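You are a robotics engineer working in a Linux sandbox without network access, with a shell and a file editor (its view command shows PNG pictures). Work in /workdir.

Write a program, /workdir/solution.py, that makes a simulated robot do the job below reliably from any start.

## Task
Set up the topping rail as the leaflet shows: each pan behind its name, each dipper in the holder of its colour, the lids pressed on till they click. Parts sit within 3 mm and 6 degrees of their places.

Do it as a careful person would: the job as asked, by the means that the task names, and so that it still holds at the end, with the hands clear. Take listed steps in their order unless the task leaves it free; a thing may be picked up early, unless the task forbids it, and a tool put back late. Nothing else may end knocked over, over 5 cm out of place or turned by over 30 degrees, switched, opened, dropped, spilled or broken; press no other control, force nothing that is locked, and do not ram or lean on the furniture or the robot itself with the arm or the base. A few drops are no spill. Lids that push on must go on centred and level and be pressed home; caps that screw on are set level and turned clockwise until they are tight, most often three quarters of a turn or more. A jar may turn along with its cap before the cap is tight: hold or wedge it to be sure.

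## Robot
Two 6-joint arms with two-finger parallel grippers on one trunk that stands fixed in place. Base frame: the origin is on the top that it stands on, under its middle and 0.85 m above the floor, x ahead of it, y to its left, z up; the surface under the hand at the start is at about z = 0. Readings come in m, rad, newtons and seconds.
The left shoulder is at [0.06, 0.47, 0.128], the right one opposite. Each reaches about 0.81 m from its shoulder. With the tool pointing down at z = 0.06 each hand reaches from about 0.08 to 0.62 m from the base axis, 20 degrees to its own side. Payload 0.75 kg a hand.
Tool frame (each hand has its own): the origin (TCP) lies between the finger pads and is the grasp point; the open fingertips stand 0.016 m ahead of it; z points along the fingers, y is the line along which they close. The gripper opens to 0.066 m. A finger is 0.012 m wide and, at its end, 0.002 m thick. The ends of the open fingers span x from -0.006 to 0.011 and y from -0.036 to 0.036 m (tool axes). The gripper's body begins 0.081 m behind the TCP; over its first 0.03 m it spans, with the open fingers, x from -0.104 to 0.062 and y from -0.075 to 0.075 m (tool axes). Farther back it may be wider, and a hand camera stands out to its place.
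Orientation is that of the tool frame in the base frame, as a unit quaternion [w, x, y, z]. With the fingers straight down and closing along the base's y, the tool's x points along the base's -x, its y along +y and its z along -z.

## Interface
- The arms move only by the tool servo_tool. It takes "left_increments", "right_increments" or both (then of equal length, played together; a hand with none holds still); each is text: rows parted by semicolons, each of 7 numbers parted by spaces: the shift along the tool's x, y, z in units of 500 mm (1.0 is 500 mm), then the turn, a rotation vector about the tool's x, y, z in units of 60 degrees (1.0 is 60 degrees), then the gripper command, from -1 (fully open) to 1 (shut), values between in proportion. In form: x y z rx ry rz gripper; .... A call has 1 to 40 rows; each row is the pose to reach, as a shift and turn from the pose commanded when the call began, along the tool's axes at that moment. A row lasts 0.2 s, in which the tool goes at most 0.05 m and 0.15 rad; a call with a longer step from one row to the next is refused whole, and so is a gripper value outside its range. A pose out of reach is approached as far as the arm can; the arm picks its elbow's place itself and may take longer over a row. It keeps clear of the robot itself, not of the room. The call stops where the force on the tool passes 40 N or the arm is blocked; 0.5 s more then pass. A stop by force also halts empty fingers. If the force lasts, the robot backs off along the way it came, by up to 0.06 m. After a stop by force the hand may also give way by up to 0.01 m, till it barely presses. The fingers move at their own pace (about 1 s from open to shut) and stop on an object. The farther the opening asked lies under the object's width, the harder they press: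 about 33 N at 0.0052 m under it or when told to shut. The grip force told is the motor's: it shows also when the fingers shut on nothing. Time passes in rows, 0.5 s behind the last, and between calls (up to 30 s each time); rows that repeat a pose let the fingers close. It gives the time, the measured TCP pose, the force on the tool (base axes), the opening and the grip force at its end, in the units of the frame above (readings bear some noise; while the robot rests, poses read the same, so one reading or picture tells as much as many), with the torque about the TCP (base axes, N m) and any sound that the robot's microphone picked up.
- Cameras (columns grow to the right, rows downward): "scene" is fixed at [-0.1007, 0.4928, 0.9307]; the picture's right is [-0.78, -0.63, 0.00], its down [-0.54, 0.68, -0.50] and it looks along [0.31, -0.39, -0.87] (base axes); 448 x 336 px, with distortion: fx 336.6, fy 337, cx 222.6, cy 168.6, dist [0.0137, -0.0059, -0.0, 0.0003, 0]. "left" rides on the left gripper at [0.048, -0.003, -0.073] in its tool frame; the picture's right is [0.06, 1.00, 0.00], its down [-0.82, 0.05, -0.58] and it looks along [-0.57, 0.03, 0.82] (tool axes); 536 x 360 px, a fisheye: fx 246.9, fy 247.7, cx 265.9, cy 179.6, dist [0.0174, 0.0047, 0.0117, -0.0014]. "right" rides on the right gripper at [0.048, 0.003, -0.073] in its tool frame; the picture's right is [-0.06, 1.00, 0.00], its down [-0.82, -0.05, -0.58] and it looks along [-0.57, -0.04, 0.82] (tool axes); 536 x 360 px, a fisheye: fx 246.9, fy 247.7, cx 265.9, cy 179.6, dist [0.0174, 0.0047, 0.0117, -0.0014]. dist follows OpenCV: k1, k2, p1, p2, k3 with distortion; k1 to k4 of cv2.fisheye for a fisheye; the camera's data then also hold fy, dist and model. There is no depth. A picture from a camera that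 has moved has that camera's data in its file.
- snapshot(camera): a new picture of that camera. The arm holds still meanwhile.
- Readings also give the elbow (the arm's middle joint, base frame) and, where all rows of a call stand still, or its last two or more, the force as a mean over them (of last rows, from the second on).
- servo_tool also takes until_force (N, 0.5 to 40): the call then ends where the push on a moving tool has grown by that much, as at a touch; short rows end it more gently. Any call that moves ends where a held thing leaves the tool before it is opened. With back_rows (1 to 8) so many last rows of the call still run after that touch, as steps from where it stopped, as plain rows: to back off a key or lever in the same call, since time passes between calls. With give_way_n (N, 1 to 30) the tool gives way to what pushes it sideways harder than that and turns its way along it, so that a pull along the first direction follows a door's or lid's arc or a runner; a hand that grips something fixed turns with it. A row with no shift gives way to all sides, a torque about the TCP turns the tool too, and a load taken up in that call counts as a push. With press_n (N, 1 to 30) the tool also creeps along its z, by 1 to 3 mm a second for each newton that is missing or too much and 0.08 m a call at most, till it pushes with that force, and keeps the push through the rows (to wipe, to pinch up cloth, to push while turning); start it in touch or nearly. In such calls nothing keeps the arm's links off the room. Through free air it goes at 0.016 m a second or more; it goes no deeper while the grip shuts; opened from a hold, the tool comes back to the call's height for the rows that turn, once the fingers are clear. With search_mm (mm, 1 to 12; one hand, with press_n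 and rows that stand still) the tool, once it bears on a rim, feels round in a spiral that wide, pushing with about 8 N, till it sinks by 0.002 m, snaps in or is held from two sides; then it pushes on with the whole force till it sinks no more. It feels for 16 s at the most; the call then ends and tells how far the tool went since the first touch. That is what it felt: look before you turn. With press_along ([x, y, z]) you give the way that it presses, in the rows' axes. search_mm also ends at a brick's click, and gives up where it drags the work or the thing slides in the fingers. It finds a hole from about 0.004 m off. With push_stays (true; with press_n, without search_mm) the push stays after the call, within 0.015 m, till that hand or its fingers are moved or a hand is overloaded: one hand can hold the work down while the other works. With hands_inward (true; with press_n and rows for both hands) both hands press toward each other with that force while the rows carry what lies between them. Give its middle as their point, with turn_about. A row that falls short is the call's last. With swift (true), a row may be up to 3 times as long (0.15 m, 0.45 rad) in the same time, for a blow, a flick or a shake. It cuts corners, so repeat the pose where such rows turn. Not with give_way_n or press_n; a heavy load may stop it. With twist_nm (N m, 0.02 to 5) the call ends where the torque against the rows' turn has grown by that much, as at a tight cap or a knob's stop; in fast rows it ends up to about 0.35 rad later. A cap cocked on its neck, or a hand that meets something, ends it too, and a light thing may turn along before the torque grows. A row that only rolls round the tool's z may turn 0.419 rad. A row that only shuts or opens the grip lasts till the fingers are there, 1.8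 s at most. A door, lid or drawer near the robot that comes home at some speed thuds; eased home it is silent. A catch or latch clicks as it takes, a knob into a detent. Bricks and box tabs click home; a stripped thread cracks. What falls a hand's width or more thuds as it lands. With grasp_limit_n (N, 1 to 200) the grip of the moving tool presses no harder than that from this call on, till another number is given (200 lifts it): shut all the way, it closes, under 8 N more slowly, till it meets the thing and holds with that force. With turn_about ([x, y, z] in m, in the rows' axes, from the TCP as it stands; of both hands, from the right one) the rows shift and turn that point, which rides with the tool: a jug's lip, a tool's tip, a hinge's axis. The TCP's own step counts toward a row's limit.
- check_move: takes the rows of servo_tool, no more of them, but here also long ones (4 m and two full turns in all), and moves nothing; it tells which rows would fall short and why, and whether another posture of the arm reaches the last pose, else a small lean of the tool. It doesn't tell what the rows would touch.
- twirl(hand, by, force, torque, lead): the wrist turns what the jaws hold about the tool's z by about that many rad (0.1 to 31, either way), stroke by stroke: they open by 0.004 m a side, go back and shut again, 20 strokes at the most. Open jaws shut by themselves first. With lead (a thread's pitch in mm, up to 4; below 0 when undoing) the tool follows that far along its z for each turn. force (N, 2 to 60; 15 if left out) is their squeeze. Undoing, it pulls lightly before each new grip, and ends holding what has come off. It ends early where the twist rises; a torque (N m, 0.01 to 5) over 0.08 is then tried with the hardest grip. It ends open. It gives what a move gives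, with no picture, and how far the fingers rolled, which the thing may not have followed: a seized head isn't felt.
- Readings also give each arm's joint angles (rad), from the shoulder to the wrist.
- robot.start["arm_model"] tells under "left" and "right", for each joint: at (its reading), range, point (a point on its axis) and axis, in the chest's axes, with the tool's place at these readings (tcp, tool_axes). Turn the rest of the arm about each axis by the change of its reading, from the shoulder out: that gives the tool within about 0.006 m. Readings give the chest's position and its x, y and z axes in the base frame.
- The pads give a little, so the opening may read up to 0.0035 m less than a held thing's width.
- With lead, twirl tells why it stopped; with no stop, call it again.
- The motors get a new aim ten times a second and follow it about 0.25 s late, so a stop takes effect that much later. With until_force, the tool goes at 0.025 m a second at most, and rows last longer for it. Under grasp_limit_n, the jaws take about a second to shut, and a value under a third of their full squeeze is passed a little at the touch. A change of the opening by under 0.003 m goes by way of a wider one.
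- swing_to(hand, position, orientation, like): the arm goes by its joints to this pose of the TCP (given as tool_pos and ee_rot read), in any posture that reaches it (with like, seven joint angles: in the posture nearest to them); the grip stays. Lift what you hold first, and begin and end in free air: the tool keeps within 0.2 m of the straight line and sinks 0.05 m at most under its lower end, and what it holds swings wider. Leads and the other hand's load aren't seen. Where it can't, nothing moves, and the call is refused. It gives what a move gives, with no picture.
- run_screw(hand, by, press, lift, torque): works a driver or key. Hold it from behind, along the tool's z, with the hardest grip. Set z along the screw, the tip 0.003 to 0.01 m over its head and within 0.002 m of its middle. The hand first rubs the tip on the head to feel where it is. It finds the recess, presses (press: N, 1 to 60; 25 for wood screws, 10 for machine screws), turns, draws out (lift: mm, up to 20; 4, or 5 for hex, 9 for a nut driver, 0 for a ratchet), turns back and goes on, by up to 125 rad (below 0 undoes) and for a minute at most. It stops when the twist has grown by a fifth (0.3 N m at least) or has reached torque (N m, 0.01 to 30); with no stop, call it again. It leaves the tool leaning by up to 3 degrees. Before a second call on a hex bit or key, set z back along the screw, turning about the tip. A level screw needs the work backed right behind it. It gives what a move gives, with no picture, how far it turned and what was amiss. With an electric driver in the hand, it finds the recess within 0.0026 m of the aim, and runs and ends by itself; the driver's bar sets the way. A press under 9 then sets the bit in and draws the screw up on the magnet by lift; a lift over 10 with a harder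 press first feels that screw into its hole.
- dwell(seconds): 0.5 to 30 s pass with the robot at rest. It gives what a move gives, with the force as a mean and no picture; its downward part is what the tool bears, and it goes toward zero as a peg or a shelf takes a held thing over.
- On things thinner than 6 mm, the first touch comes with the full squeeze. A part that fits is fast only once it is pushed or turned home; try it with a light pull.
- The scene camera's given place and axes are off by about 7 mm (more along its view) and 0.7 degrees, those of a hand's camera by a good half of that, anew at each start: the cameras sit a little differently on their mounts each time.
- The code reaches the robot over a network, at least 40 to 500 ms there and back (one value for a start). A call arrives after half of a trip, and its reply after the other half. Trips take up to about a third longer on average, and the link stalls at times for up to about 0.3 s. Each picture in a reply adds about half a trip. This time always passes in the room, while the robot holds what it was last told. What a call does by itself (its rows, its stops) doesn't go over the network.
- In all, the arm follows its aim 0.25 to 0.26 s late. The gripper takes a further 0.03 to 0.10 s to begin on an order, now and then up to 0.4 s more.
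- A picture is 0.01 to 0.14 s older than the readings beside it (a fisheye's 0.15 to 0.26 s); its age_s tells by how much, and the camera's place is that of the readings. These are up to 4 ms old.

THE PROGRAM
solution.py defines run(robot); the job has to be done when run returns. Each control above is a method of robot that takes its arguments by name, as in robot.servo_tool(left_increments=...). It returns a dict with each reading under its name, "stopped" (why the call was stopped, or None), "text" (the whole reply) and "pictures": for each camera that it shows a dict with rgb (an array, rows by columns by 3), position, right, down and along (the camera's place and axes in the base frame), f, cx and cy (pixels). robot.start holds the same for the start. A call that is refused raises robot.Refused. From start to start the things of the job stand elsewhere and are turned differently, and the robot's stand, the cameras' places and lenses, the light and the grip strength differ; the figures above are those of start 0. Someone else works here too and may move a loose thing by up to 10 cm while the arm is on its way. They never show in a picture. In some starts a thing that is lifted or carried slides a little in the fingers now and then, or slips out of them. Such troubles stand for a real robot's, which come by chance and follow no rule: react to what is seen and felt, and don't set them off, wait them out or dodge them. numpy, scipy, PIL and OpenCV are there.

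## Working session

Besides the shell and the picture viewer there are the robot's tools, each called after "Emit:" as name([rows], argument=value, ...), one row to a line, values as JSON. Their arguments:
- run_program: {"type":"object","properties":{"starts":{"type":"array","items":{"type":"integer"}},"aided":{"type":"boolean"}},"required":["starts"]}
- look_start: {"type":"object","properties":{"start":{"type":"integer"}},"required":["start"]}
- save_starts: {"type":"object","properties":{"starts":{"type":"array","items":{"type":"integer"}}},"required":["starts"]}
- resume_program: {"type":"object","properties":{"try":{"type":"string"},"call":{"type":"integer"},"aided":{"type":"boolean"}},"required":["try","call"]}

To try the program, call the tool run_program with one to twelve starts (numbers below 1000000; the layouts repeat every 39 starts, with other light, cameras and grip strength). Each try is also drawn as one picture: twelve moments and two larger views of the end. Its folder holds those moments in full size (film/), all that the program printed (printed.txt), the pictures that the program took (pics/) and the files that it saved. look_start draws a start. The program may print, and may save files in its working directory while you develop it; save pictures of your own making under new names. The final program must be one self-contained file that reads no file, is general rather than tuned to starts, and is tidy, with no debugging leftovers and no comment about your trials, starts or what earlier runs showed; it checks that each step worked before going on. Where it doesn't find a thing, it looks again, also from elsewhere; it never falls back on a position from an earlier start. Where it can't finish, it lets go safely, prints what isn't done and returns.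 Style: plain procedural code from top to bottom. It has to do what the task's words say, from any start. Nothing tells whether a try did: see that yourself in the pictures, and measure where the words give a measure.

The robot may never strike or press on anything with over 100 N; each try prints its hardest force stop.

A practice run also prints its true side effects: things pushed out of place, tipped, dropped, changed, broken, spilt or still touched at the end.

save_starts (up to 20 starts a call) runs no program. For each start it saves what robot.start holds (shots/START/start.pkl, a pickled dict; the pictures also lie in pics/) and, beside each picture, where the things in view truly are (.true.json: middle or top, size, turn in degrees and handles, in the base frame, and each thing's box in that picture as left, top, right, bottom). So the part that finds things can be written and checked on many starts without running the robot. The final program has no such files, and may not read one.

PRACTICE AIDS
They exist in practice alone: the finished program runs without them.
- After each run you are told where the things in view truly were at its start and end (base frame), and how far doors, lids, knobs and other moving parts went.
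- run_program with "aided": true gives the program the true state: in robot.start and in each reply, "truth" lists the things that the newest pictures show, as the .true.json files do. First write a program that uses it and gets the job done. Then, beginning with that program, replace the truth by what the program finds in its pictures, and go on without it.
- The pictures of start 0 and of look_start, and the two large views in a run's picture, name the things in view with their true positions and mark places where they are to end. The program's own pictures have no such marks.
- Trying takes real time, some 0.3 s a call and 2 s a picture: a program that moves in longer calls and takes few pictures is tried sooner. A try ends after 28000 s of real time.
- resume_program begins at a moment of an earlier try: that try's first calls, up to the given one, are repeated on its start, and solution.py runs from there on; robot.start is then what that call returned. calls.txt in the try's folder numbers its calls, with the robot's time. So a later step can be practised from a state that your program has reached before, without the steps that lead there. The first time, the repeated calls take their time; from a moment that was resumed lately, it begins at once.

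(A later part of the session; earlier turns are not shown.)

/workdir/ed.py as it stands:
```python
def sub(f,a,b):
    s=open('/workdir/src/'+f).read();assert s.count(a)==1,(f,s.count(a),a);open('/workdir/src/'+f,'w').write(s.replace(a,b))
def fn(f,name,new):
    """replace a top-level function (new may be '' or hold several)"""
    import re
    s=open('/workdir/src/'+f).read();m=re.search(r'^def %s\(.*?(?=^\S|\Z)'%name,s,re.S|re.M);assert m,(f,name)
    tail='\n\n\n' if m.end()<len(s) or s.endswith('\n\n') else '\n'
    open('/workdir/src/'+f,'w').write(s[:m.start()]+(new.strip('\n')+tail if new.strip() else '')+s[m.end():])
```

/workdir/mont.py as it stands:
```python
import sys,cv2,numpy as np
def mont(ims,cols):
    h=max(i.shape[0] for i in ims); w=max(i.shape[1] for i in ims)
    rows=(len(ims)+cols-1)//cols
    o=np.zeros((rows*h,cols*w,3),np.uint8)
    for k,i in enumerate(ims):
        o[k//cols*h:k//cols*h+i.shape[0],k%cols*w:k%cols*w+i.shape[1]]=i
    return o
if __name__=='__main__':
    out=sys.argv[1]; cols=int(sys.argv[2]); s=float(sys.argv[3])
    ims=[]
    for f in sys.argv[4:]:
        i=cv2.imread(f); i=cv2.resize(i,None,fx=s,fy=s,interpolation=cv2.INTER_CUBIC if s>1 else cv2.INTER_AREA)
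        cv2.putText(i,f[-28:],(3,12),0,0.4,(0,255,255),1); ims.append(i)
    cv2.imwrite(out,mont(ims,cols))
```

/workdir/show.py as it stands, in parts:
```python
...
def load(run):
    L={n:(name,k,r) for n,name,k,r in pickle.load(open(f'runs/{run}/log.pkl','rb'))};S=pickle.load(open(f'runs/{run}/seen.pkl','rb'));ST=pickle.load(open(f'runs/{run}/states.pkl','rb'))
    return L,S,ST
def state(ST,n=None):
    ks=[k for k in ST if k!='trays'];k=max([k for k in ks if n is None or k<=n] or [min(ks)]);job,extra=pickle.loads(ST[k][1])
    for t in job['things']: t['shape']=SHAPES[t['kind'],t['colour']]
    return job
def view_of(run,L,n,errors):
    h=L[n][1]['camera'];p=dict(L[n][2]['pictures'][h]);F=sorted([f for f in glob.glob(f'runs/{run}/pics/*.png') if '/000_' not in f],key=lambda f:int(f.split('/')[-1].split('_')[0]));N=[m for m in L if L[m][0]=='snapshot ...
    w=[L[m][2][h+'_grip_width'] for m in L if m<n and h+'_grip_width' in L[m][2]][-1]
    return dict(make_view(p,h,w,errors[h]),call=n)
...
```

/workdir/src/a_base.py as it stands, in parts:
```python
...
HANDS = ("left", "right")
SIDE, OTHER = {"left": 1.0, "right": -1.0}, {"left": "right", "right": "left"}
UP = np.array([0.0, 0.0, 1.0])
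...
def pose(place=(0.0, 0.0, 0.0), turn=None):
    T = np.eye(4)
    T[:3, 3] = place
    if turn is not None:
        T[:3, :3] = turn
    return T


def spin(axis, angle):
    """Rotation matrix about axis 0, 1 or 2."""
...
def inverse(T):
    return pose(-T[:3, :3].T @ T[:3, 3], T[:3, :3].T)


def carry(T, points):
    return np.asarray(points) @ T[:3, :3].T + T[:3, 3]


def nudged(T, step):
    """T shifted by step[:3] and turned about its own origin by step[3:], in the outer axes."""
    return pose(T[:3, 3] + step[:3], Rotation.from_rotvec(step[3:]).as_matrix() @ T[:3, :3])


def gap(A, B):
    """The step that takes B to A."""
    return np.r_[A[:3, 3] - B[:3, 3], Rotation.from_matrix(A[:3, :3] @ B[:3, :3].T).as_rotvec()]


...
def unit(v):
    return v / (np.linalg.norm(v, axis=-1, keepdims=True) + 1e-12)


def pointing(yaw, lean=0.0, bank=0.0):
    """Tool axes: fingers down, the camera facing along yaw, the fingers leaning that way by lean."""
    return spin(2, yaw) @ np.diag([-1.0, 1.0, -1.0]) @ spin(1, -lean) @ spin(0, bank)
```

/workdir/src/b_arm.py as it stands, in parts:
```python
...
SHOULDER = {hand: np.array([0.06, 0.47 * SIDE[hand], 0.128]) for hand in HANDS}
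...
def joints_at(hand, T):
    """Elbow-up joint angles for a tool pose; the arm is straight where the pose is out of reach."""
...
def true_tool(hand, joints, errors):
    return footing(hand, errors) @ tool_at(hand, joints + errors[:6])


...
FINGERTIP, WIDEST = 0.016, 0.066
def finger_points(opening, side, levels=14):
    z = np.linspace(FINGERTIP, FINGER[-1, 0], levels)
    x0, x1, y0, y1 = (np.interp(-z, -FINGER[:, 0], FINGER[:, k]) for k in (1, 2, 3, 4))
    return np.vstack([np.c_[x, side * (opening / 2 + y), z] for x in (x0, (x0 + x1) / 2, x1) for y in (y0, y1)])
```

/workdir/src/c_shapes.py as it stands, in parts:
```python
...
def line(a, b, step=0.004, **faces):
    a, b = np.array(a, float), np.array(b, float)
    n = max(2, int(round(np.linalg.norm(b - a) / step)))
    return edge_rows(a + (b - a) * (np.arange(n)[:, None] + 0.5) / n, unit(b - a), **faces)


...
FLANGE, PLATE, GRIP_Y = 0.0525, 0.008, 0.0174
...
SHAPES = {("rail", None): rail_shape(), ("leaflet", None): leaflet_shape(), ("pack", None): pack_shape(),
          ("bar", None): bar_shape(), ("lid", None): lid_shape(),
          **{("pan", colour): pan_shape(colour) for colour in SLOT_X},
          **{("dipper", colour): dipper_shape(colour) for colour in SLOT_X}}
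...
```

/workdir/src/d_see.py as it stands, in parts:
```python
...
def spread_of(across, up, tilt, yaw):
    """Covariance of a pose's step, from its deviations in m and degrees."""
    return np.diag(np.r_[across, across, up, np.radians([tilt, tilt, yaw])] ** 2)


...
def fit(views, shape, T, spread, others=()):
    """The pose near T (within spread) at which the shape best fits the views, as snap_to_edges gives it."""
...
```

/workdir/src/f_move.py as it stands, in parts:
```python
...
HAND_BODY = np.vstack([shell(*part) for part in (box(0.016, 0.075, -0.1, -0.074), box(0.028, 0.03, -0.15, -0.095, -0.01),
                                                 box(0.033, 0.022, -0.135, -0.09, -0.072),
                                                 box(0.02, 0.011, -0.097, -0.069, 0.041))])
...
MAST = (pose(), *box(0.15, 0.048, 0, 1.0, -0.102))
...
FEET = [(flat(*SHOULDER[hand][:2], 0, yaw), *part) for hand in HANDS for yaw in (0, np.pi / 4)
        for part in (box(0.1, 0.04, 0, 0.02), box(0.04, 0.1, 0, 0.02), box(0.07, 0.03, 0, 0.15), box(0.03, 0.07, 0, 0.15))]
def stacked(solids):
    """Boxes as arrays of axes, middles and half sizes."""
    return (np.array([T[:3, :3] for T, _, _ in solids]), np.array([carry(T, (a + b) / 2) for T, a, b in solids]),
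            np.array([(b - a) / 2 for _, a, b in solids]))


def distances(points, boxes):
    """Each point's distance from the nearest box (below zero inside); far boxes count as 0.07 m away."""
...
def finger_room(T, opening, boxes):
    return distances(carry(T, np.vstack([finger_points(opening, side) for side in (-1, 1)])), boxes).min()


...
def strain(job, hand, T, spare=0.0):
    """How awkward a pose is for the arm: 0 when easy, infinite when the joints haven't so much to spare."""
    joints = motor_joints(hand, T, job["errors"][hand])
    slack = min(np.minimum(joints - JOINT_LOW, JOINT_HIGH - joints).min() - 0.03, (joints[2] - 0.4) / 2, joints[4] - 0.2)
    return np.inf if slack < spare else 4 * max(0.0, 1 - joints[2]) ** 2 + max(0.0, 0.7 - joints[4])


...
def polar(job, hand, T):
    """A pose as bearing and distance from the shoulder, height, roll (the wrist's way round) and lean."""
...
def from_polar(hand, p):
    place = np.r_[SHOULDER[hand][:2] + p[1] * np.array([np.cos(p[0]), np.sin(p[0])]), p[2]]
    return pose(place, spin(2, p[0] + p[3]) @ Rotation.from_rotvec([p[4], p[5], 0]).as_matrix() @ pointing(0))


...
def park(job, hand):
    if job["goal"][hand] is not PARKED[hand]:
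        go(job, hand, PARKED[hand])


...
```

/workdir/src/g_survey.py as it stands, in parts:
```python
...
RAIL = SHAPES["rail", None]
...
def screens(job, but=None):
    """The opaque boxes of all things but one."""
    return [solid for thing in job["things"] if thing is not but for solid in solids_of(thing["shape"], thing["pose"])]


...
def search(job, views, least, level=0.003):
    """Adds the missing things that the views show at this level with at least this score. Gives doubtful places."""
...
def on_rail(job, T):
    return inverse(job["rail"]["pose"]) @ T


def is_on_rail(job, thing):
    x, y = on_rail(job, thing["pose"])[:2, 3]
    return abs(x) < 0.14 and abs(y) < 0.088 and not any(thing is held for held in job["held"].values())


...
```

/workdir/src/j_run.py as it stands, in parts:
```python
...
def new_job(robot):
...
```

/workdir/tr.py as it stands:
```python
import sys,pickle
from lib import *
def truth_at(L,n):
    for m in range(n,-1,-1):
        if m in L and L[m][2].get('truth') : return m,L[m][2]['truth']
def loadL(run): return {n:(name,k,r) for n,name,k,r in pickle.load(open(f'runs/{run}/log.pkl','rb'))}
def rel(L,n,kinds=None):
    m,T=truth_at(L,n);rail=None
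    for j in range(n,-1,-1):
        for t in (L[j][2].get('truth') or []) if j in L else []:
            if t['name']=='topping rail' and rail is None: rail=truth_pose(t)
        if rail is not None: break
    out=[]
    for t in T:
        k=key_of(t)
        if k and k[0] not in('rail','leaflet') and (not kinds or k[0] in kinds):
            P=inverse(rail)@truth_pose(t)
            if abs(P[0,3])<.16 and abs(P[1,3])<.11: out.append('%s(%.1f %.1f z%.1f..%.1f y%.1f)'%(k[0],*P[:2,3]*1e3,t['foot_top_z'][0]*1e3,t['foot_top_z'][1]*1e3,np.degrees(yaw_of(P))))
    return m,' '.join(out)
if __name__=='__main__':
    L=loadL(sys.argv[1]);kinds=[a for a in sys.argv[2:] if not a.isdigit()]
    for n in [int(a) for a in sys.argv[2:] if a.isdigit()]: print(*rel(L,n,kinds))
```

```bash
cd /workdir && cat > t.py <<'E'
from tr import *
from show import state
np.set_printoptions(precision=0)
for run,calls in (('017_start42',range(235,520)),('017_start58',range(242,250)),('017_start40',range(286,292))):
    L=loadL(run);ST=pickle.load(open(f'runs/{run}/states.pkl','rb'));job=state(ST,calls[0]+5);E=job['errors']['right']
    dips=[t for t in job['things'] if t['kind']=='dipper']
    for n in calls:
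        name,k,r=L[n]
        if name!='servo_tool' or 'right_increments' not in k: continue
        w,x,y,z=r['right_ee_rot'];T=true_tool('right',joints_at('right',nudged(pose(r['right_tool_pos'],Rotation.from_quat([x,y,z,w]).as_matrix()),job['offset']['right'])),E)
        tilts=[(np.array(t['centre']),t['tilt']) for t in r.get('truth') or [] if t['name']=='dipper']
        nxt=L[n+1]
        if nxt[0]=='snapshot': tilts=[(np.array(t['centre']),t['tilt']) for t in nxt[2].get('truth') or [] if t['name']=='dipper']
        if run!='017_start42' or nxt[0]=='snapshot' and any(t>0 for _,t in tilts):
            near=[d for d in dips if run!='017_start42' or any(t>0 and np.linalg.norm(c[:2]-d['pose'][:2,3])<.02 for c,t in tilts)]
            print(run[-2:],n,'z',T[:3,2]*100,'F',np.array(r['right_force']),[carry(inverse(T)@d['pose'],[0,GRIP_Y,.1153])*1e3 for d in near if np.linalg.norm((T-d['pose'])[:2,3])<.16])
E
python3 t.py | sed 's/array//g' | cut -c1-200
```

```text
42 243 z [   4.    1. -100.] F [-2.  0. 20.] [([-21.,  59., -89.])]
42 254 z [   4.    1. -100.] F [-2. -3. 24.] [([ 31.,  56., -91.])]
42 265 z [-15.   2. -99.] F [-7. -5. 36.] [([-20.,  56., -91.])]
42 278 z [   4.    0. -100.] F [-0. -2. 19.] [([-21.,  57., -89.])]
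42 291 z [-15.   2. -99.] F [-2. -2. 31.] [([-21.,  55., -91.])]
42 306 z [   4.    1. -100.] F [-2.  0. 17.] [([-23.,  58., -90.])]
42 319 z [-15.   2. -99.] F [-5. -4. 34.] [([-23.,  56., -91.])]
42 332 z [   5.    1. -100.] F [-1.  0. 20.] [([-22.,  58., -90.])]
42 345 z [-14.   2. -99.] F [-2. -3. 30.] [([-23.,  57., -91.])]
42 358 z [   5.    1. -100.] F [-1.  0. 16.] [([-24.,  59., -90.])]
42 371 z [-18.  -0. -98.] F [ 0. -0.  6.] [([ -27.,   58., -102.])]
42 403 z [   3.    1. -100.] F [-2. -2. 20.] [([ 30.,  55., -91.])]
42 416 z [ 22.  -0. -98.] F [0. 0. 7.] [([  26.,   57., -101.])]
42 458 z [-34.   3. -94.] F [-1. -1.  5.] [([-23.,  56., -90.])]
58 242 z [-41.   1. -91.] F [1. 1. 4.] [([ -6., -53., -33.]), ([ 49., -41., -59.]), ([-61., -66.,  -8.])]
58 244 z [-41.   1. -91.] F [ 1. -2. 12.] [([-24., -52., -71.]), ([ 31., -39., -96.]), ([-79., -65., -46.])]
58 245 z [-42.   0. -91.] F [ 3.  1. 16.] [([-24., -54., -71.]), ([ 31., -42., -97.]), ([-78., -68., -46.])]
58 246 z [-42.   0. -91.] F [ 3.  1. 21.] [([-23., -55., -71.]), ([ 31., -42., -97.]), ([-78., -68., -46.])]
58 247 z [-41.  -0. -91.] F [ 2. -2. 26.] [([-24., -53., -71.]), ([ 30., -41., -97.]), ([-79., -67., -46.])]
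58 248 z [-40.   3. -92.] F [3. 1. 0.] [([-27., -53., -70.]), ([ 28., -40., -96.]), ([-82., -66., -46.])]
40 286 z [   2.    0. -100.] F [-0. -0.  4.] [([-31., -78., -40.]), ([ 29., -91., -39.]), ([-92., -66., -42.])]
40 288 z [ 18.  -0. -98.] F [ 2. -1. 19.] [([-28., -74., -78.]), ([ 31., -90., -68.]), ([-87., -59., -90.])]
40 289 z [ 18.  -1. -98.] F [ 2. -2. 29.] [([-29., -75., -79.]), ([ 30., -90., -68.]), ([-88., -60., -90.])]
40 290 z [ 18.  -0. -98.] F [ 0. -4. 36.] [([-28., -76., -79.]), ([ 31., -92., -69.]), ([-87., -60., -91.])]
40 291 z [ 17.  -1. -99.] F [1. 0. 0.] [([-30., -77., -79.]), ([ 29., -94., -69.]), ([-89., -61., -90.])]
```

```bash
cd /workdir && ls runs/017_start42 runs/017_start42/film | head -40; python3 - <<'E'
from tr import *
for run,a,b in (('017_start40',283,297),('017_start58',240,254)):
    L=loadL(run)
    for n in range(a,b):
        d=[(t['centre'][:2],t['yaw'],t['tilt']) for t in L[n][2].get('truth') or [] if t['name']=='dipper']
        if L[n][0]=='snapshot': print(run,n,d)
E
```

```text
runs/017_start42:
calls.txt
film
film.png
log.pkl
notes.txt
pics
printed.txt
seen.pkl
solution.py
states.pkl

runs/017_start42/film:
00_0s.png
01_47s.png
02_73s.png
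03_122s.png
04_161s.png
05_264s.png
06_337s.png
07_466s.png
08_576s.png
09_793s.png
10_929s.png
11_1056s.png
017_start40 283 [([0.276, -0.254], -88.0, 0), ([0.338, -0.252], -88.0, 0), ([0.214, -0.257], -88.0, 0)]
017_start40 287 [([0.276, -0.254], -88.0, 0), ([0.338, -0.252], -88.0, 0), ([0.214, -0.257], -88.0, 0)]
017_start40 292 [([0.282, -0.252], -91.0, 10), ([0.338, -0.251], -88.0, 0), ([0.214, -0.256], -88.0, 0)]
017_start40 296 [([0.271, -0.251], -89.0, 0), ([0.338, -0.251], -88.0, 0), ([0.214, -0.256], -88.0, 0)]
017_start58 240 [([0.271, -0.183], -102.0, 0), ([0.331, -0.196], -102.0, 0), ([0.21, -0.171], -102.0, 0)]
017_start58 243 [([0.271, -0.183], -102.0, 0), ([0.331, -0.196], -102.0, 0), ([0.21, -0.171], -102.0, 0)]
017_start58 249 [([0.272, -0.181], -99.0, 3), ([0.333, -0.197], -97.0, 2), ([0.21, -0.17], -102.0, 0)]
017_start58 251 [([0.27, -0.183], -99.0, 0), ([0.332, -0.198], -95.0, 0), ([0.21, -0.17], -102.0, 0)]
```

```bash
cd /workdir && python3 - <<'E'
import cv2,numpy as np
a=cv2.imread('runs/017_start42/film.png');print(a.shape)
ims=[cv2.imread('runs/017_start42/film/'+f) for f in ('07_466s.png','09_793s.png')];print(ims[0].shape)
cv2.imwrite('v/a.png',a[a.shape[0]*55//100:])
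E
```

```text
(1000, 1280, 3)
(400, 640, 3)
```

View /workdir/v/a.png

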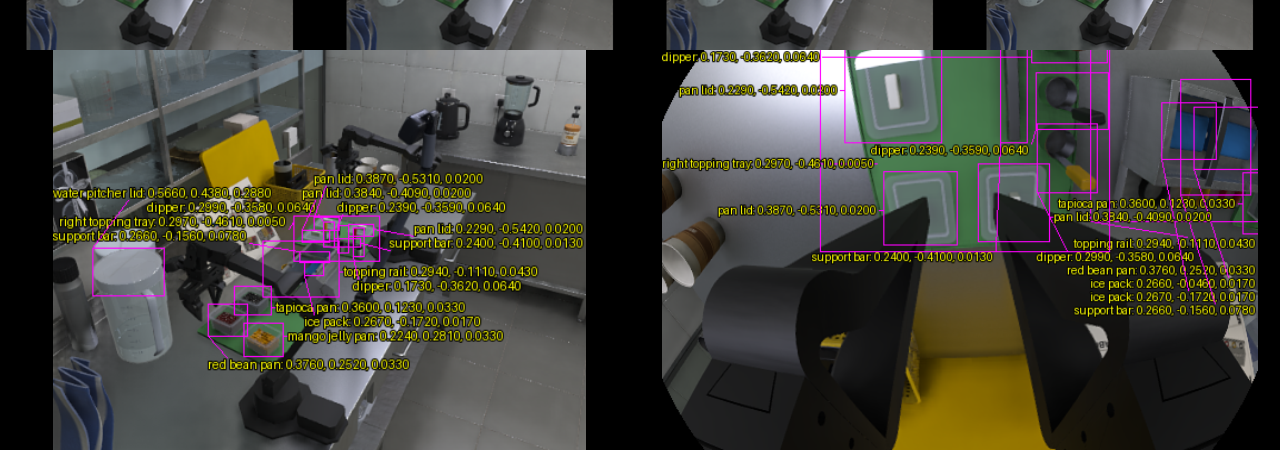

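```bash
cd /workdir && awk '/^MOVE pack left call 97/,/TROUBLE 235/' runs/017_start60/notes.txt | grep -v "^  settle\|^rail\|^REACH\|^hold\|^locate" | cut -c1-170 | head -70; python3 tr.py 017_start60 pack 115 120 125 130 150 160 170 185
```

```text
MOVE pack left call 97 [290.8 310.5   6.1] to [-62.6  27.3   6. ] tool [39.7  0.  26.3] [-0.1  0.  -1. ]
  down [-0.5  0.2  0.3 -6.   1.1  0.1]
shut 0.0536 32.8
  went 110 [ 1.8  1.4 -3.4 10.6  6.6 -0.9]
line up 0 [  1.6   0.3 -81.8   9.9   6.4  -1.5]
line up 1 [ 0.8  0.4  0.3  3.4 -4.4  1.4]
  down [ 0.9  2.  -2.9  8.3 -0.7  6.6] [1.4, -2.6, 7.6]
RESULT pack 128 4 0.92 [ 2.4  0.  -0.  -0.2 -0.1  4.4] 0.92 [  2.4  -0.3  -0.  -27.6  -2.8   4. ]
MISPLACED pack
drag [-0.   1.8  0. ] [ 0.4  1.4 -6.2  4.2  6.3  6.4] [-0.2, 1.8, 11.1]
drag [-0.1  1.   0. ] [ 0.3  3.3 -6.2 11.2 10.   8.3] [7.9, -10.2, 4.0]
drag [-0.2  1.1  0. ] [ 0.2  4.2 -6.3 18.5 14.2  7.7] [9.3, -10.7, 4.2]
drag [-0.1  1.   0. ] [ 0.1  5.2 -6.3 21.3 16.7  8.1] [9.4, -11.3, 3.4]
drag [-0.1  0.9  0. ] [ 0.5  5.6 -6.4 21.5 16.9  6.9] [9.8, -13.7, 1.7]
RESULT pack 152 4 0.94 [ 2.3  0.   0.  -0.1 -0.1  2.6] 0.94 [  2.3  -0.2   0.2 -16.3  -7.    2.7]
MISPLACED pack
drag [-0.1  1.5  0. ] [ 0.5  0.5 -6.2  7.1  4.   2.6] [1.7, -1.0, 17.7]
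drag [-0.2  1.4  0. ] [ 0.2  2.2 -6.2 13.7  5.   2.9] [6.9, -7.9, 7.2]
drag [-0.4  1.4  0. ] [-0.2  3.7 -6.2 15.6  6.7  1.9] [5.7, -9.4, 7.4]
drag [-0.4  1.3  0. ] [-0.6  5.  -6.3 20.  10.5  2.4] [9.1, -12.0, 4.8]
drag [-0.3  1.1  0. ] [-0.9  6.2 -6.3 24.  14.   2.9] [10.4, -13.2, 3.4]
drag [-0.3  1.   0. ] [ 0.   5.3 -6.1 21.3 11.3  1.6] [10.2, -12.8, 5.4]
drag [-0.1  2.8  0. ] [ 0.1  5.7 -6.2 21.4 11.5  1.6] [11.0, -13.5, 3.6]
drag [-0.2  2.9  0. ] [ 0.7  6.9 -6.2 22.8 12.8  5. ] [9.3, -13.5, 4.6]
drag [0.3 1.4 0. ] [ 1.4  7.2 -6.1 21.4 11.3  4. ] [9.3, -12.8, 3.9]
drag [0.2 1.  0. ] [ 1.7  7.6 -6.1 21.3 10.9  5.6] [8.9, -13.2, 4.1]
drag [ 0.2  0.4 -0. ] [ 2.   8.  -6.1 22.7 12.   5.8] [8.5, -12.4, 4.0]
RESULT pack 189 4 0.66 [ 3.8 -2.4  0.1 -0.3  0.  -5.3] 0.92 [  5.2  -4.2  17.9 -88.7 -25.8   1.1]
MISPLACED pack
plan pack [1.  1.2 inf inf]
plan pack [1.1 1.3 inf inf]
plan pack [1.1 1.5 inf inf]
plan pack [1.2 1.5 inf inf]
plan pack [1.4 1.5 inf inf]
plan pack [1.5 1.5 inf inf]
plan pack [1.9 1.5 inf inf]
plan pack [1.9 1.6 inf inf]
MOVE pack right call 198 [152.9 -35.9  -0.3] to [62.6 27.3  6. ] tool [43.8  0.  26. ] [-0.4  0.  -0.9]
  down [-0.8 -0.5 -1.3 -6.9 -0.1  5.2]
shut 0.0532 32.6
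  went 213 [-1.7 -0.5 -3.9 -3.3  5.   1.4]
line up 0 [ -3.    5.2 -81.4 -13.6   5.   -0.4]
line up 1 [-1.5  7.8 -0.3  4.3 -0.8  0.1]
TROUBLE 224 the pack can't be set in with this grip
  went 228 [ -4.2  -1.7  -3.3 -10.4  13.   -1.2]
SLID pack 229 0.86 [  -3.4    0.1    3.6   -1.6 -114.6    1.3]
plan pack [inf inf inf inf]
relay inf None
TROUBLE 235 no hand can bring the pack to its place
115 pack(-72.0 26.6 z23.0..91.0 y0.0)
120 pack(-61.0 28.0 z6.0..28.0 y0.0)
125 pack(-61.0 28.0 z6.0..28.0 y0.0)
130 pack(-61.0 28.0 z6.0..28.0 y0.0)
150 pack(-61.0 28.0 z6.0..28.0 y0.0)
160 pack(-61.0 28.0 z6.0..28.0 y0.0)
170 pack(-61.0 28.0 z6.0..28.0 y0.0)
185 pack(-62.0 27.0 z6.0..28.0 y0.0)
```

```bash
cd /workdir && grep -h "^RESULT\|^MISPL\|^RETRY\|^  down.*\] \[" runs/017_start{41,42,46,58,67,74}/notes.txt | cut -c1-150 | grep -v "^RESULT bar" | head -90
```

```text
  down [-0.6  0.4 -1.9  2.2 -0.4 -7.1] [2.4, -0.8, 6.1]
RESULT pack 173 4 0.92 [ 0.4  0.1 -0.1  0.1  0.  15.6] 0.92 [ 0.3  0.4 -0.5 17.7  4.5 16.1]
  down [-1.7  0.1 -5.3  4.9  9.8 -2.4] [1.2, -0.7, 4.8]
RETRY pack 193
  down [ 0.9 -0.3 -2.5 12.6 -0.9 -1.6] [-1.2, 2.0, 1.7]
RESULT pack 211 4 0.80 [-0.2 -0.3 -0.3 -0.  -0.8 22.2] 0.81 [-0.7  0.  -1.3  9.7 -5.6 20.9]
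RESULT pack 211 4 0.90 [ 0.7 -1.  -0.1 -0.  -0.2  2.9] 0.90 [ 0.7 -1.  -0.1 -1.8 -5.9  2.2]
  down [-0.3  0.8 -0.5 -6.2 -3.4 -1.1] [2.8, 4.9, 4.3]
  down [-0.5  0.3 -3.6 -2.5 -4.5 -7. ] [-0.2, 0.3, 10.3]
  down [-0.  -0.3 -1.4  5.5  1.3 -2.5] [2.3, -2.8, 1.9]
RESULT pan 378 4 0.79 [-0.7 -0.9 -1.1  0.4  1.9  1.9] 0.80 [-0.7 -0.5 -1.9  9.6  1.3  0.9]
  down [-0.2  0.6 -0.6 -3.   6.9  6. ] [0.4, 1.3, 7.6]
RESULT pack 118 4 0.90 [-2.  -0.1 -0.  -0.1 -0.1  9.7] 0.90 [ -2.   -0.2  -0.2 -10.7  -7.7  11.1]
  down [-0.2  0.5 -0.8  6.1  1.1  2.9] [-0.6, -0.3, 4.2]
RESULT pack 173 4 0.81 [-2.3  0.3 -0.2  0.1 -0.7  3.7] 0.84 [ -4.    0.3  -2.3  14.2 -16.2   7.2]
MISPLACED pack
RESULT pack 173 4 0.90 [  0.   -0.4   0.    0.1   0.  -13.7] 0.91 [  0.1  -0.1   0.1  23.7  -5.4 -14.1]
RESULT pack 201 4 0.85 [-0.6 -0.4 -0.1  0.  -0.4  5.4] 0.84 [ -0.4  -0.4  -0.6   4.6 -24.2   3.9]
RESULT pack 201 4 0.73 [  0.1  -0.5  -0.1  -0.    0.1 -19.3] 0.73 [-1.7 -3.   4.1 24.  67.9 22.9]
  down [ 1.   0.6  0.  -2.2  3.6 -0.4] [0.9, 1.9, 5.5]
  down [-0.9 -1.3 -5.  -6.1  5.8 -3. ] [0.8, 4.5, 15.6]
RETRY bar 482
  down [-0.3  0.8 -5.7 13.  11.4 -3.4] [-2.9, 3.8, 5.5]
RETRY pack 103
  down [ 0.8 -0.6 -3.5 -0.9  5.2  2.7] [1.4, -1.5, 3.5]
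RESULT pack 124 4 0.93 [ 0.3  0.6 -0.1  0.3  0.   0.7] 0.93 [ 0.3  1.1 -0.7 37.4 -1.8  0.8]
  down [-0.4 -1.  -0.9 -4.7  1.7 -0.2] [2.3, 2.7, 5.9]
RESULT pack 179 4 0.84 [-0.5  0.8 -0.1  0.4 -0.3 -1.2] 0.84 [-0.7  1.4 -0.7 37.4 -4.3 -1.6]
RESULT pack 179 4 0.93 [-0.9  0.4  0.   0.3  0.1  0.4] 0.94 [-0.9  0.9  0.2 45.7  5.1  1. ]
  down [-0.3  0.4 -2.3  6.   4.1  2.5] [2.2, -5.1, 4.8]
RESULT pack 119 4 0.68 [-0.8  1.  -0.4  0.1  0.2 -7.6] 0.71 [ -1.1   0.7  -1.9 -46.9  18.5  -5.6]
  down [ 0.   0.8 -2.2  8.4  2.8  1. ] [1.2, -1.8, 3.6]
RESULT pack 153 4 0.73 [ 2.7  0.6 -0.3 -0.  -0.4 -8.8] 0.75 [  2.7   0.6  -1.7 -62.3   8.1  -1.9]
MISPLACED pack
RESULT pack 153 4 0.77 [-0.6  0.9 -0.   0.  -0.3  1.3] 0.77 [-0.5  1.   0.   4.4 -9.3 -0.5]
RESULT pack 180 4 0.85 [ 2.1  0.3 -0.2 -0.3 -0.2 -5.1] 0.89 [  2.2  -0.8  -1.9 -66.7 -25.6   4.9]
RESULT pack 180 4 0.85 [-0.9  1.8  0.  -0.1 -0.2 18.5] 0.85 [-1.1  2.   0.7 -8.6 -2.9 18. ]
  down [ 0.3  0.1 -1.4  0.8 -2.2  0.1] [-0.5, -2.3, 3.4]
  down [-0.8 -0.5 -4.  -5.4 -4.1  1.4] [1.5, 0.9, 7.5]
RETRY bar 285
  down [-0.1  0.2  0.1  0.   1.2 -0.6] [-0.1, -0.1, 4.5]
  down [ 0.2 -0.4 -1.3  0.4  2.   2. ] [0.7, -0.6, 3.2]
RESULT pan 355 4 0.72 [ 1.5 -1.  -0.3  0.  -1.3 -2.7] 0.75 [   3.6   -2.8   -9.8   39.  -156.5    4.1]
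  down [ 0.4  1.1 -2.4 10.6  6.1  0.3] [1.3, -1.7, 3.2]
RESULT pan 393 4 0.76 [ 0.3  1.2 -0.2 -0.9 -0.8  5.9] 0.77 [  0.6   0.9  -0.4 -15.7 -11.6   8.4]
RESULT pan 393 4 0.73 [ 1.5 -0.9  0.   0.1  0.8 -3.2] 0.77 [ 0.2 -1.4  1.5 -9.3 46.6 -4.8]
  down [ -1.2  -1.1  -0.6 -14.7  -1.3  11.3] [3.1, 7.6, 11.5]
RESULT pan 487 4 0.68 [ 4.8  1.8  0.1 -1.7  1.8 -0.5] 0.69 [   3.2    2.6   -1.5 -111.6   40.6    9.4]
MISPLACED pan
RESULT pan 487 4 0.68 [ 2.3  1.3  0.5 -0.9 -2.1  5.3] 0.67 [ 1.7 -0.5  1.9  1.8  2.3  5.5]
MISPLACED pan
RESULT pan 487 4 0.68 [-8.8  2.1  0.  -0.9  1.3  0.7] 0.68 [ -7.9   1.5   0.6 -18.4 -12.7 -11.4]
MISPLACED pan
  down [-0.3  0.5 -1.3  4.3  1.2  6.7] [1.7, 2.4, 4.5]
RESULT pack 154 4 0.77 [-1.  -1.6 -0.1  0.1  0.   8.5] 0.78 [-1.  -1.3 -0.1 24.9  1.2  9.4]
  down [ 0.4 -0.4 -2.4  2.  -3.6 -5.4] [0.5, 1.8, 4.0]
RESULT pack 212 4 0.88 [ 1.  -0.8 -0.1 -0.2  0.   0.2] 0.90 [  1.   -1.3   0.1 -36.5  -2.5  -1.6]
RESULT pack 212 4 0.86 [-0.9 -1.8 -0.2 -0.1 -0.1  6.2] 0.86 [ -0.6  -1.8  -0.9 -10.4  -6.8   5.4]
  down [-0.2  0.1 -5.6 -4.1  2.9 -2.8] [1.3, 4.2, 13.8]
RETRY bar 237
  down [-0.3 -0.3 -3.6 -0.2  2.2 -2.9] [-0.5, 2.0, 8.5]
  down [-0.5  0.2 -1.7 -1.  -1.1  4.5] [2.5, -0.2, 6.8]
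RESULT pack 115 4 0.92 [ -0.3   0.3  -0.1   0.1   0.1 -15.9] 0.92 [ -0.2   0.5  -0.5  19.1   0.1 -15.6]
  down [ 1.2 -1.1 -2.2 -6.3  0.9  2.7] [0.7, 0.0, 2.7]
RESULT pack 149 4 0.87 [-0.7 -0.2 -0.1  0.  -0.1 -4.3] 0.87 [-1.1 -0.1 -1.   8.6  0.  -5.8]
RESULT pack 149 4 0.89 [-2.1 -1.2 -0.1 -0.  -0.2 -7. ] 0.89 [-2.3 -1.2 -0.8 -3.9 -3.7 -7. ]
MISPLACED pack
RESULT pack 190 4 0.75 [ -0.7   0.8  -0.3  -0.   -0.2 -15.3] 0.87 [ -1.6   1.   -4.1   8.7   9.7 -13.9]
RESULT pack 190 4 0.83 [ 0.6  0.3 -0.6 -0.2 -0.6 -7.2] 0.90 [ 0.3  1.  -3.9 35.  -3.1 -4.4]
```

```bash
cd /workdir && export OMP_NUM_THREADS=1 OPENBLAS_NUM_THREADS=1 && cat > packs.py <<'E'
from show import *
import re,sys
np.set_printoptions(precision=1)
for run in sys.argv[1:]:
  for d in sorted(glob.glob('runs/%s_*/states.pkl'%run)):
    r=d.split('/')[1];L,S,ST=load(r);N=open(f'runs/{r}/notes.txt').read().splitlines()
    for n in sorted(k for k in ST if k!='trays'):
        if ST[n][0]!='lined': continue
        job,seat=pickle.loads(ST[n][1])
        for t in job['things']: t['shape']=SHAPES[t['kind'],t['colour']]
        hand=next(h for h in HANDS if job['held'][h]);th=job['held'][hand]
        if th['kind']!='pack' or n+2 not in L or L[n+2][0]!='snapshot': continue
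        res=[l for l in N if l.startswith('RESULT pack') and n<int(l.split()[2])<n+20]
        if not res or L[n+4][0]=='servo_tool' and any(l=='RETRY pack %d'%(n+2) for l in N): continue
        c=int(res[0].split()[2]);P=[(cam,T) for cc,cam,k,T in S if cc==c and k[0]=='pack'];R=[T for cc,cam,k,T in S if cc==c and k[0]=='rail']
        P=min([inverse(R[-1])@T for _,T in P],key=lambda T:abs(T[0,3]-seat[0,3]))
        v=view_of(r,L,n+2,job['errors']);tool=true_tool(hand,v['joints'],job['errors'][hand])
        rail=fit([v],RAIL,job['rail']['pose'],spread_of(0.002, 0.0007, 0.15, 0.6),screens(job,job['rail']))[0]
        known=tool@th['in_hand'];arm = known[:3, 3] - carry(tool, [0, 0, FINGERTIP - 0.004])
        J = np.block([[tool[:3, :3], np.cross(tool[:3, :3].T, arm).T], [np.zeros((3, 3)), tool[:3, :3]]])
        T,_,sh=fit([v],th['shape'],known,J@np.diag([.001,.0004,.001,.008,.05,.008])**2@J.T,screens(job,th))
        away=-np.sign(inverse(th['in_hand'])[0,3]);out=[]
        for Q in (known,T):
            Q=inverse(rail)@Q;e=carry(Q,[away*.0505,0,.004]);out.append(np.r_[e[0]-away*.0505-seat[0,3],Q[1,3]-seat[1,3],e[2]-.01,np.arcsin(abs(Q[2,0]))*.0573]*1e3)
        fin=(P[:2,3]-seat[:2,3])*1e3
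        print(r[:3],r[-2:],n,hand[0],'seatx %5.1f away %2d'%(seat[0,3]*1e3,away),'camdir %2d'%np.sign(-(inverse(rail)@tool)[0,0]*-1*away),'pred',out[0],out[1],'%.2f'%sh,'final',fin,'resid along away %.1f %.1f'%((fin[0]-out[0][0])*away,(fin[0]-out[1][0])*away))
E
python3 packs.py 015 017
```

```text
015 40 103 l seatx  62.6 away  1 camdir  1 pred [-2.2 -0.1  1.  23.2] [-1.5 -0.1  1.7 22.7] 0.80 final [-5.  -0.8] resid along away -2.8 -3.5
015 40 136 l seatx -62.6 away -1 camdir  1 pred [-0.4  0.   3.5 20.5] [ 0.  -0.   3.1 20.9] 0.82 final [ 0.2 -0.1] resid along away -0.6 -0.2
015 41 110 l seatx -62.6 away  1 camdir  1 pred [ 0.5  0.1  1.1 20.5] [ 0.6  0.1  1.4 20.4] 0.83 final [0.9 1. ] resid along away 0.4 0.3
015 41 257 l seatx  62.6 away  1 camdir  1 pred [ 0.5 -0.6  4.6 22.6] [-0.  -0.6  3.8 23.4] 0.83 final [-0.9 -1.2] resid along away -1.3 -0.8
015 46 101 l seatx -62.6 away -1 camdir  1 pred [ 0.8  1.1  2.4 22.4] [ 0.8  1.4  2.  22.4] 0.83 final [1.7 1.1] resid along away -0.9 -0.9
015 46 158 r seatx  62.6 away  1 camdir  1 pred [-0.8 -0.6  1.1 18.5] [-0.8 -0.6  0.8 18.6] 0.83 final [-1.5 -0.4] resid along away -0.6 -0.6
015 58 141 l seatx  62.6 away  1 camdir  1 pred [-0.8 -0.8  2.7 25. ] [-1.1 -0.8  2.1 25.5] 0.72 final [-2.2 -0.7] resid along away -1.4 -1.1
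015 58 175 l seatx -62.6 away -1 camdir  1 pred [ 0.8  1.   2.8 20.4] [ 1.3  0.9  2.2 20.8] 0.83 final [ 1.2 -0.4] resid along away -0.4 0.0
015 67 121 l seatx -62.6 away  1 camdir  1 pred [ 0.1  0.   0.9 18.7] [-0.   0.1  0.9 18.6] 0.81 final [-0.2  1. ] resid along away -0.3 -0.1
015 67 156 r seatx  62.6 away  1 camdir -1 pred [ 0.   0.4  1.8 21.6] [ 0.1  0.3  1.5 21.7] 0.82 final [-2.4 -0.8] resid along away -2.5 -2.5
015 74 169 l seatx -62.6 away  1 camdir  1 pred [-0.   0.4  0.8 19.1] [-0.   0.5  0.7 19.2] 0.84 final [0.2 0.6] resid along away 0.2 0.3
015 74 204 r seatx  62.6 away -1 camdir  1 pred [-1.3 -0.8  1.1 18.3] [-0.9 -0.5  0.3 18.9] 0.78 final [-1.2 -0. ] resid along away -0.0 0.4
017 40 104 l seatx  63.2 away  1 camdir -1 pred [ 0.2  0.2  1.5 24.8] [ 0.2  0.2  1.5 24.8] 0.84 final [-1.6  0.6] resid along away -1.8 -1.8
017 40 154 l seatx -63.2 away -1 camdir -1 pred [-0.7 -0.2  2.4 21.5] [-1.  -0.2  1.9 21.5] 0.77 final [ 2.5 -0.7] resid along away -3.2 -3.5
017 41 161 l seatx -63.2 away  1 camdir  1 pred [ 1.1  0.5  1.9 19.9] [ 1.2  0.6  1.9 19.9] 0.83 final [0.9 0.1] resid along away -0.2 -0.3
017 41 200 l seatx  63.2 away  1 camdir  1 pred [ 0.9 -0.7  3.6 20.8] [ 0.5 -0.6  2.9 21.4] 0.84 final [ 0.1 -1. ] resid along away -0.8 -0.4
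017 42 107 r seatx -63.2 away -1 camdir  1 pred [-0.4 -0.4  0.5 23.2] [-1.5 -0.4  2.  22.1] 0.82 final [-1.5 -0.1] resid along away 1.0 0.0
017 42 161 r seatx  63.2 away -1 camdir -1 pred [-1.8  0.1  1.1 17.7] [-2.2 -0.2  0.8 17.4] 0.85 final [-0.6 -0.4] resid along away -1.2 -1.7
017 46 111 l seatx -63.2 away -1 camdir  1 pred [-1.7 -0.6  3.3 21. ] [-0.6 -0.3  1.3 22.3] 0.82 final [0.8 0.6] resid along away -2.5 -1.4
017 46 167 r seatx  63.2 away  1 camdir  1 pred [-1.   0.2  0.4 19.3] [-0.9  0.2  0.8 19.1] 0.83 final [-1.5  0.4] resid along away -0.4 -0.6
017 58 106 l seatx  63.2 away  1 camdir  1 pred [-0.2  0.6  2.  24.3] [-0.5  0.5  1.5 24.5] 0.79 final [-1.3  1. ] resid along away -1.1 -0.9
017 58 141 l seatx -63.2 away -1 camdir -1 pred [-1.6  0.9  2.9 20.8] [-1.4  1.1  2.8 20.9] 0.75 final [3.3 0.6] resid along away -4.9 -4.7
017 60 115 l seatx -63.2 away -1 camdir  1 pred [ 1.2 -0.9  2.3 23.5] [ 1.7 -0.7  1.4 24.2] 0.82 final [3. 0.] resid along away -1.8 -1.3
017 67 142 r seatx  63.2 away  1 camdir -1 pred [ 1.9 -0.7  1.3 20.8] [ 1.7 -0.7  1.1 21. ] 0.82 final [-1.6 -1.6] resid along away -3.4 -3.3
017 67 200 r seatx -63.2 away -1 camdir -1 pred [-1.3 -0.2  2.3 18.4] [-1.2 -0.2  2.3 18.4] 0.82 final [ 1.5 -0.8] resid along away -2.8 -2.8
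017 74 104 l seatx -63.2 away -1 camdir  1 pred [-0.3  0.5  1.6 23. ] [ 0.1  0.7  0.7 23.5] 0.84 final [0.3 0.3] resid along away -0.6 -0.2
017 74 138 r seatx  63.2 away -1 camdir  1 pred [-2.1 -1.3  2.4 18.7] [-1.9 -1.1  1.6 19.3] 0.80 final [-2.6 -1.2] resid along away 0.5 0.8
```

```bash
cd /workdir
python3 - <<'E'
from ed import *
fn('g_survey.py','move_rail','''
def move_rail(job, T):
    for thing, seat in [(thing, on_rail(job, thing["pose"])) for thing in job["things"] if is_on_rail(job, thing)]:
        thing["pose"] = T if thing is job["rail"] else T @ seat
''')
fn('f_move.py','rows_text','''
def rows_text(job, hand, poses):
    """The rows for servo_tool or check_move; their turns run on smoothly, also past half a turn."""
    grip, rows, last = np.clip(1 - 2 * job["opening"][hand] / WIDEST, -1, 1), [], np.zeros(3)
    for T in poses:
        shift, turn = gap(inverse(job["aim"][hand]) @ T, pose()).reshape(2, 3)
        last = min((turn, turn - 2 * np.pi * unit(turn)), key=lambda other: np.linalg.norm(other - last))
        rows.append(" ".join(f"{v:.5f}" for v in (*shift / 0.5, *np.degrees(last) / 60, grip)))
    return {hand + "_increments": ";".join(rows)}
''')
E
cat > x3.py <<'E'

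def real_run(robot):
    job = new_job(robot); rnd = np.random.default_rng(1); out = []
    for hand in HANDS: park(job, hand)
    for k in range(520):
        hand = HANDS[k % 2]; s = SIDE[hand]
        for _ in range(500):
            axes = pointing(rnd.uniform(-np.pi, np.pi), rnd.uniform(-0.55, 0.55), rnd.uniform(-0.3, 0.3) * (rnd.random() < .4))
            z = rnd.uniform(0.02, 0.16)
            if k % 8 < 4:
                b = -s * rnd.uniform(-0.9, 2.0); u = np.array([np.cos(b), np.sin(b), 0]); c = np.r_[SHOULDER[hand][:2], z]
                A, B = pose(c + 0.3 * u, axes), pose(c + 0.075 * u, axes)
            elif k % 8 < 6:
                y = s * rnd.uniform(-0.1, 0.28); A, B = pose((0.26, y, z), axes), pose((-0.06, y, z), axes)
            else:
                x = rnd.uniform(-0.04, 0.12); A, B = pose((x, s * .25, z), axes), pose((x, -s * .05, z), axes)
            line_ = [nudged(A, gap(B, A) * f) for f in np.linspace(0, 1, 12)]
            J = np.array([joints_at(hand, T) for T in line_])
            if all(strain(job, hand, T) < np.inf for T in line_[:9]) and np.abs(np.diff(J, axis=0)).max() < .6: break
        pa, pb = polar(job, hand, job["goal"][hand]), polar(job, hand, A)
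        way = [from_polar(hand, p) for p in np.linspace(pa, np.r_[pb[:2], .2, pb[3:]], 10)[1:]] + line_
        text = robot.check_move(**rows_text(job, hand, way))["text"]
        out.append((hand, np.array(way), text))
    pickle.dump(out, open("body.pkl", "wb"))
E
python3 build.py dev x3.py
```

```text
1868 lines
```

Emit:
run_program(starts=[0], aided=true)

```text
start 0: the program ran to its end; ended at 88 s after 522 calls; force stops 0; side effects: none; picture: runs/018_start0/film.png
truly, at the start (base frame, m): topping rail middle [0.335, 0.041, 0.043], turned -90.0 degrees; tapioca pan middle [0.421, 0.324, 0.033], turned -78.0 degrees; dipper middle [0.3, -0.161, 0.064], turned -89.0 degrees; mango jelly pan middle [0.244, 0.435, 0.033], turned -82.0 degrees; dipper middle [0.362, -0.16, 0.064], turned -89.0 degrees; red bean pan middle [0.398, 0.452, 0.033], turned -79.0 degrees; dipper middle [0.238, -0.162, 0.064], turned -89.0 degrees; ice pack middle [0.133, 0.103, 0.011], turned -58.0 degrees; support bar middle [0.289, -0.219, 0.013], turned -89.0 degrees; ice pack middle [0.481, 0.029, 0.011], turned -82.0 degrees; support bar middle [0.144, -0.228, 0.007], turned -176.0 degrees; pan lid middle [0.447, -0.211, 0.02], turned -89.0 degrees; pan lid middle [0.43, -0.315, 0.02], turned 90.0 degrees; pan lid middle [0.292, -0.344, 0.02], turned -89.0 degrees; right topping tray middle [0.36, -0.263, 0.005], turned -89.0 degrees; left topping tray middle [0.33, 0.379, 0.005], turned -80.0 degrees
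truly, at the end (base frame, m): topping rail middle [0.335, 0.041, 0.043], turned -90.0 degrees; tapioca pan middle [0.421, 0.324, 0.033], turned -78.0 degrees; dipper middle [0.3, -0.161, 0.064], turned -89.0 degrees; mango jelly pan middle [0.244, 0.435, 0.033], turned -82.0 degrees; dipper middle [0.362, -0.16, 0.064], turned -89.0 degrees; red bean pan middle [0.398, 0.452, 0.033], turned -79.0 degrees; dipper middle [0.238, -0.162, 0.064], turned -89.0 degrees; ice pack middle [0.133, 0.103, 0.011], turned -58.0 degrees; support bar middle [0.289, -0.219, 0.013], turned -89.0 degrees; ice pack middle [0.481, 0.029, 0.011], turned -82.0 degrees; support bar middle [0.144, -0.228, 0.007], turned -176.0 degrees; pan lid middle [0.447, -0.211, 0.02], turned -89.0 degrees; pan lid middle [0.43, -0.315, 0.02], turned 90.0 degrees; pan lid middle [0.292, -0.344, 0.02], turned -89.0 degrees; left topping tray middle [0.33, 0.379, 0.005], turned -80.0 degrees; right topping tray middle [0.36, -0.263, 0.005], turned -89.0 degrees
```

```bash
cd /workdir && export OMP_NUM_THREADS=1 OPENBLAS_NUM_THREADS=1 && cat > body.py <<'E'
from lib import *
import re,collections
np.set_printoptions(precision=0)
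D=pickle.load(open('runs/018_start0/body.pkl','rb'));C=collections.Counter();B=[]
for k,(hand,way,text) in enumerate(D):
    m=re.search(r'\(row (\d+): ([^;]*); short by ([\d.]+) m and ([\d.]+) rad',text)
    C[(min(k%8//2,3),m.group(2)[:30] if m else text[:30])]+=1
    if m and 'body' in m.group(2):
        r=int(m.group(1))-1;d=float(m.group(3))
        if r>9:
            a,b=way[r-1],way[r];u=unit(b[:3,3]-a[:3,3]);B.append((k%8//2,hand,pose(b[:3,3]-d*u,b[:3,:3]),d,float(m.group(4)),a,b))
for k in sorted(C): print(k,C[k])
pickle.dump(B,open('body2.pkl','wb'))
mast,feet=stacked([MAST]),stacked(FEET)
for g in range(4):
    S=[b for b in B if b[0]==g]
    print(g,len(S),'short',np.percentile([b[3] for b in S],[5,50,95])*1e3)
    for name,box_ in (('mast',mast),('feet',feet)):
        v=[min(distances(carry(b[2],HAND_BODY),box_).min(),finger_room(b[2],.066,box_)) for b in S];print('   ',name,np.percentile(v,[0,10,30,50,70,90,100])*1e3)
E
python3 body.py
```

```text
(0, 'every row is in reach') 17
(0, "the arm would meet the robot's") 113
(1, 'every row is in reach') 11
(1, 'joint 6 at its end (1 is at th') 1
(1, "the arm would meet the robot's") 118
(2, 'every row is in reach') 70
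(2, 'the arm is stretched') 9
(2, "the arm would meet the robot's") 51
(3, 'every row is in reach') 26
(3, 'joint 5 at its end (1 is at th') 2
(3, "the arm would meet the robot's") 102
0 113 short [ 5. 11. 22.]
    mast [70. 70. 70. 70. 70. 70. 70.]
    feet [-28. -19. -11.   2.  18.  28.  42.]
1 118 short [ 4. 12. 22.]
    mast [70. 70. 70. 70. 70. 70. 70.]
    feet [-30. -17. -10.   0.  14.  31.  44.]
2 51 short [ 5. 21. 31.]
    mast [-48. -47. -46. -41. -34. -26.  -9.]
    feet [70. 70. 70. 70. 70. 70. 70.]
3 101 short [ 4. 17. 27.]
    mast [-48. -47. -38. -32. -27. -22.   8.]
    feet [70. 70. 70. 70. 70. 70. 70.]
```

```bash
cd /workdir && export OMP_NUM_THREADS=1 OPENBLAS_NUM_THREADS=1 && cat > body3.py <<'E'
from lib import *
np.set_printoptions(precision=0)
B=pickle.load(open('body2.pkl','rb'))
H=np.vstack([HAND_BODY]+[finger_points(.066,s) for s in(-1,1)])
def plot(P,x0,y0,sc=1600,size=400):
    im=np.full((size,size,3),255,np.uint8)
    for g in np.arange(-.5,.5,.05):
        cv2.line(im,(int((g-x0)*sc),0),(int((g-x0)*sc),size),(200,200,255) if abs(g)>1e-6 else (0,0,255),1);cv2.line(im,(0,size-int((g-y0)*sc)),(size,size-int((g-y0)*sc)),(200,200,255) if abs(g)>1e-6 else (0,0,255),1)
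    u=((P[:,0]-x0)*sc).astype(int);v=size-1-((P[:,1]-y0)*sc).astype(int);k=(u>=0)&(u<size)&(v>=0)&(v<size);im[v[k],u[k]]=0
    return im
S=[b for b in B if b[0]<2];P=[];Q=[];W=[]
for _,hand,T,*_ in S:
    j=joints_at(hand,T);p=carry(T,H)-np.r_[SHOULDER[hand][:2],0];P.append(p*[1,SIDE[hand],1]);R=spin(2,-SIDE[hand]*j[0]);Q.append(p@R);W.append((p-.128*UP)@(R@spin(1,j[1])))
P,Q,W=map(np.vstack,(P,Q,W))
M=np.vstack([carry(b[2],H)*[1,SIDE[b[1]],1] for b in B if b[0]>=2])
ims=[plot(np.c_[np.hypot(P[:,0],P[:,1]),P[:,2]],-.02,-.01),plot(P[P[:,2]<.06][:,:2],-.125,-.15),plot(P[(P[:,2]>.06)&(P[:,2]<.16)][:,:2],-.125,-.15),
 plot(W[abs(W[:,1])<.03][:,[0,2]],-.05,-.08),plot(M[M[:,2]<.12][:,:2],-.15,-.1),plot(M[M[:,2]>.12][:,:2],-.15,-.1)]
cv2.imwrite('v/a.png',mont(ims,3))
E
python3 body3.py
```

```text
(no output)
```

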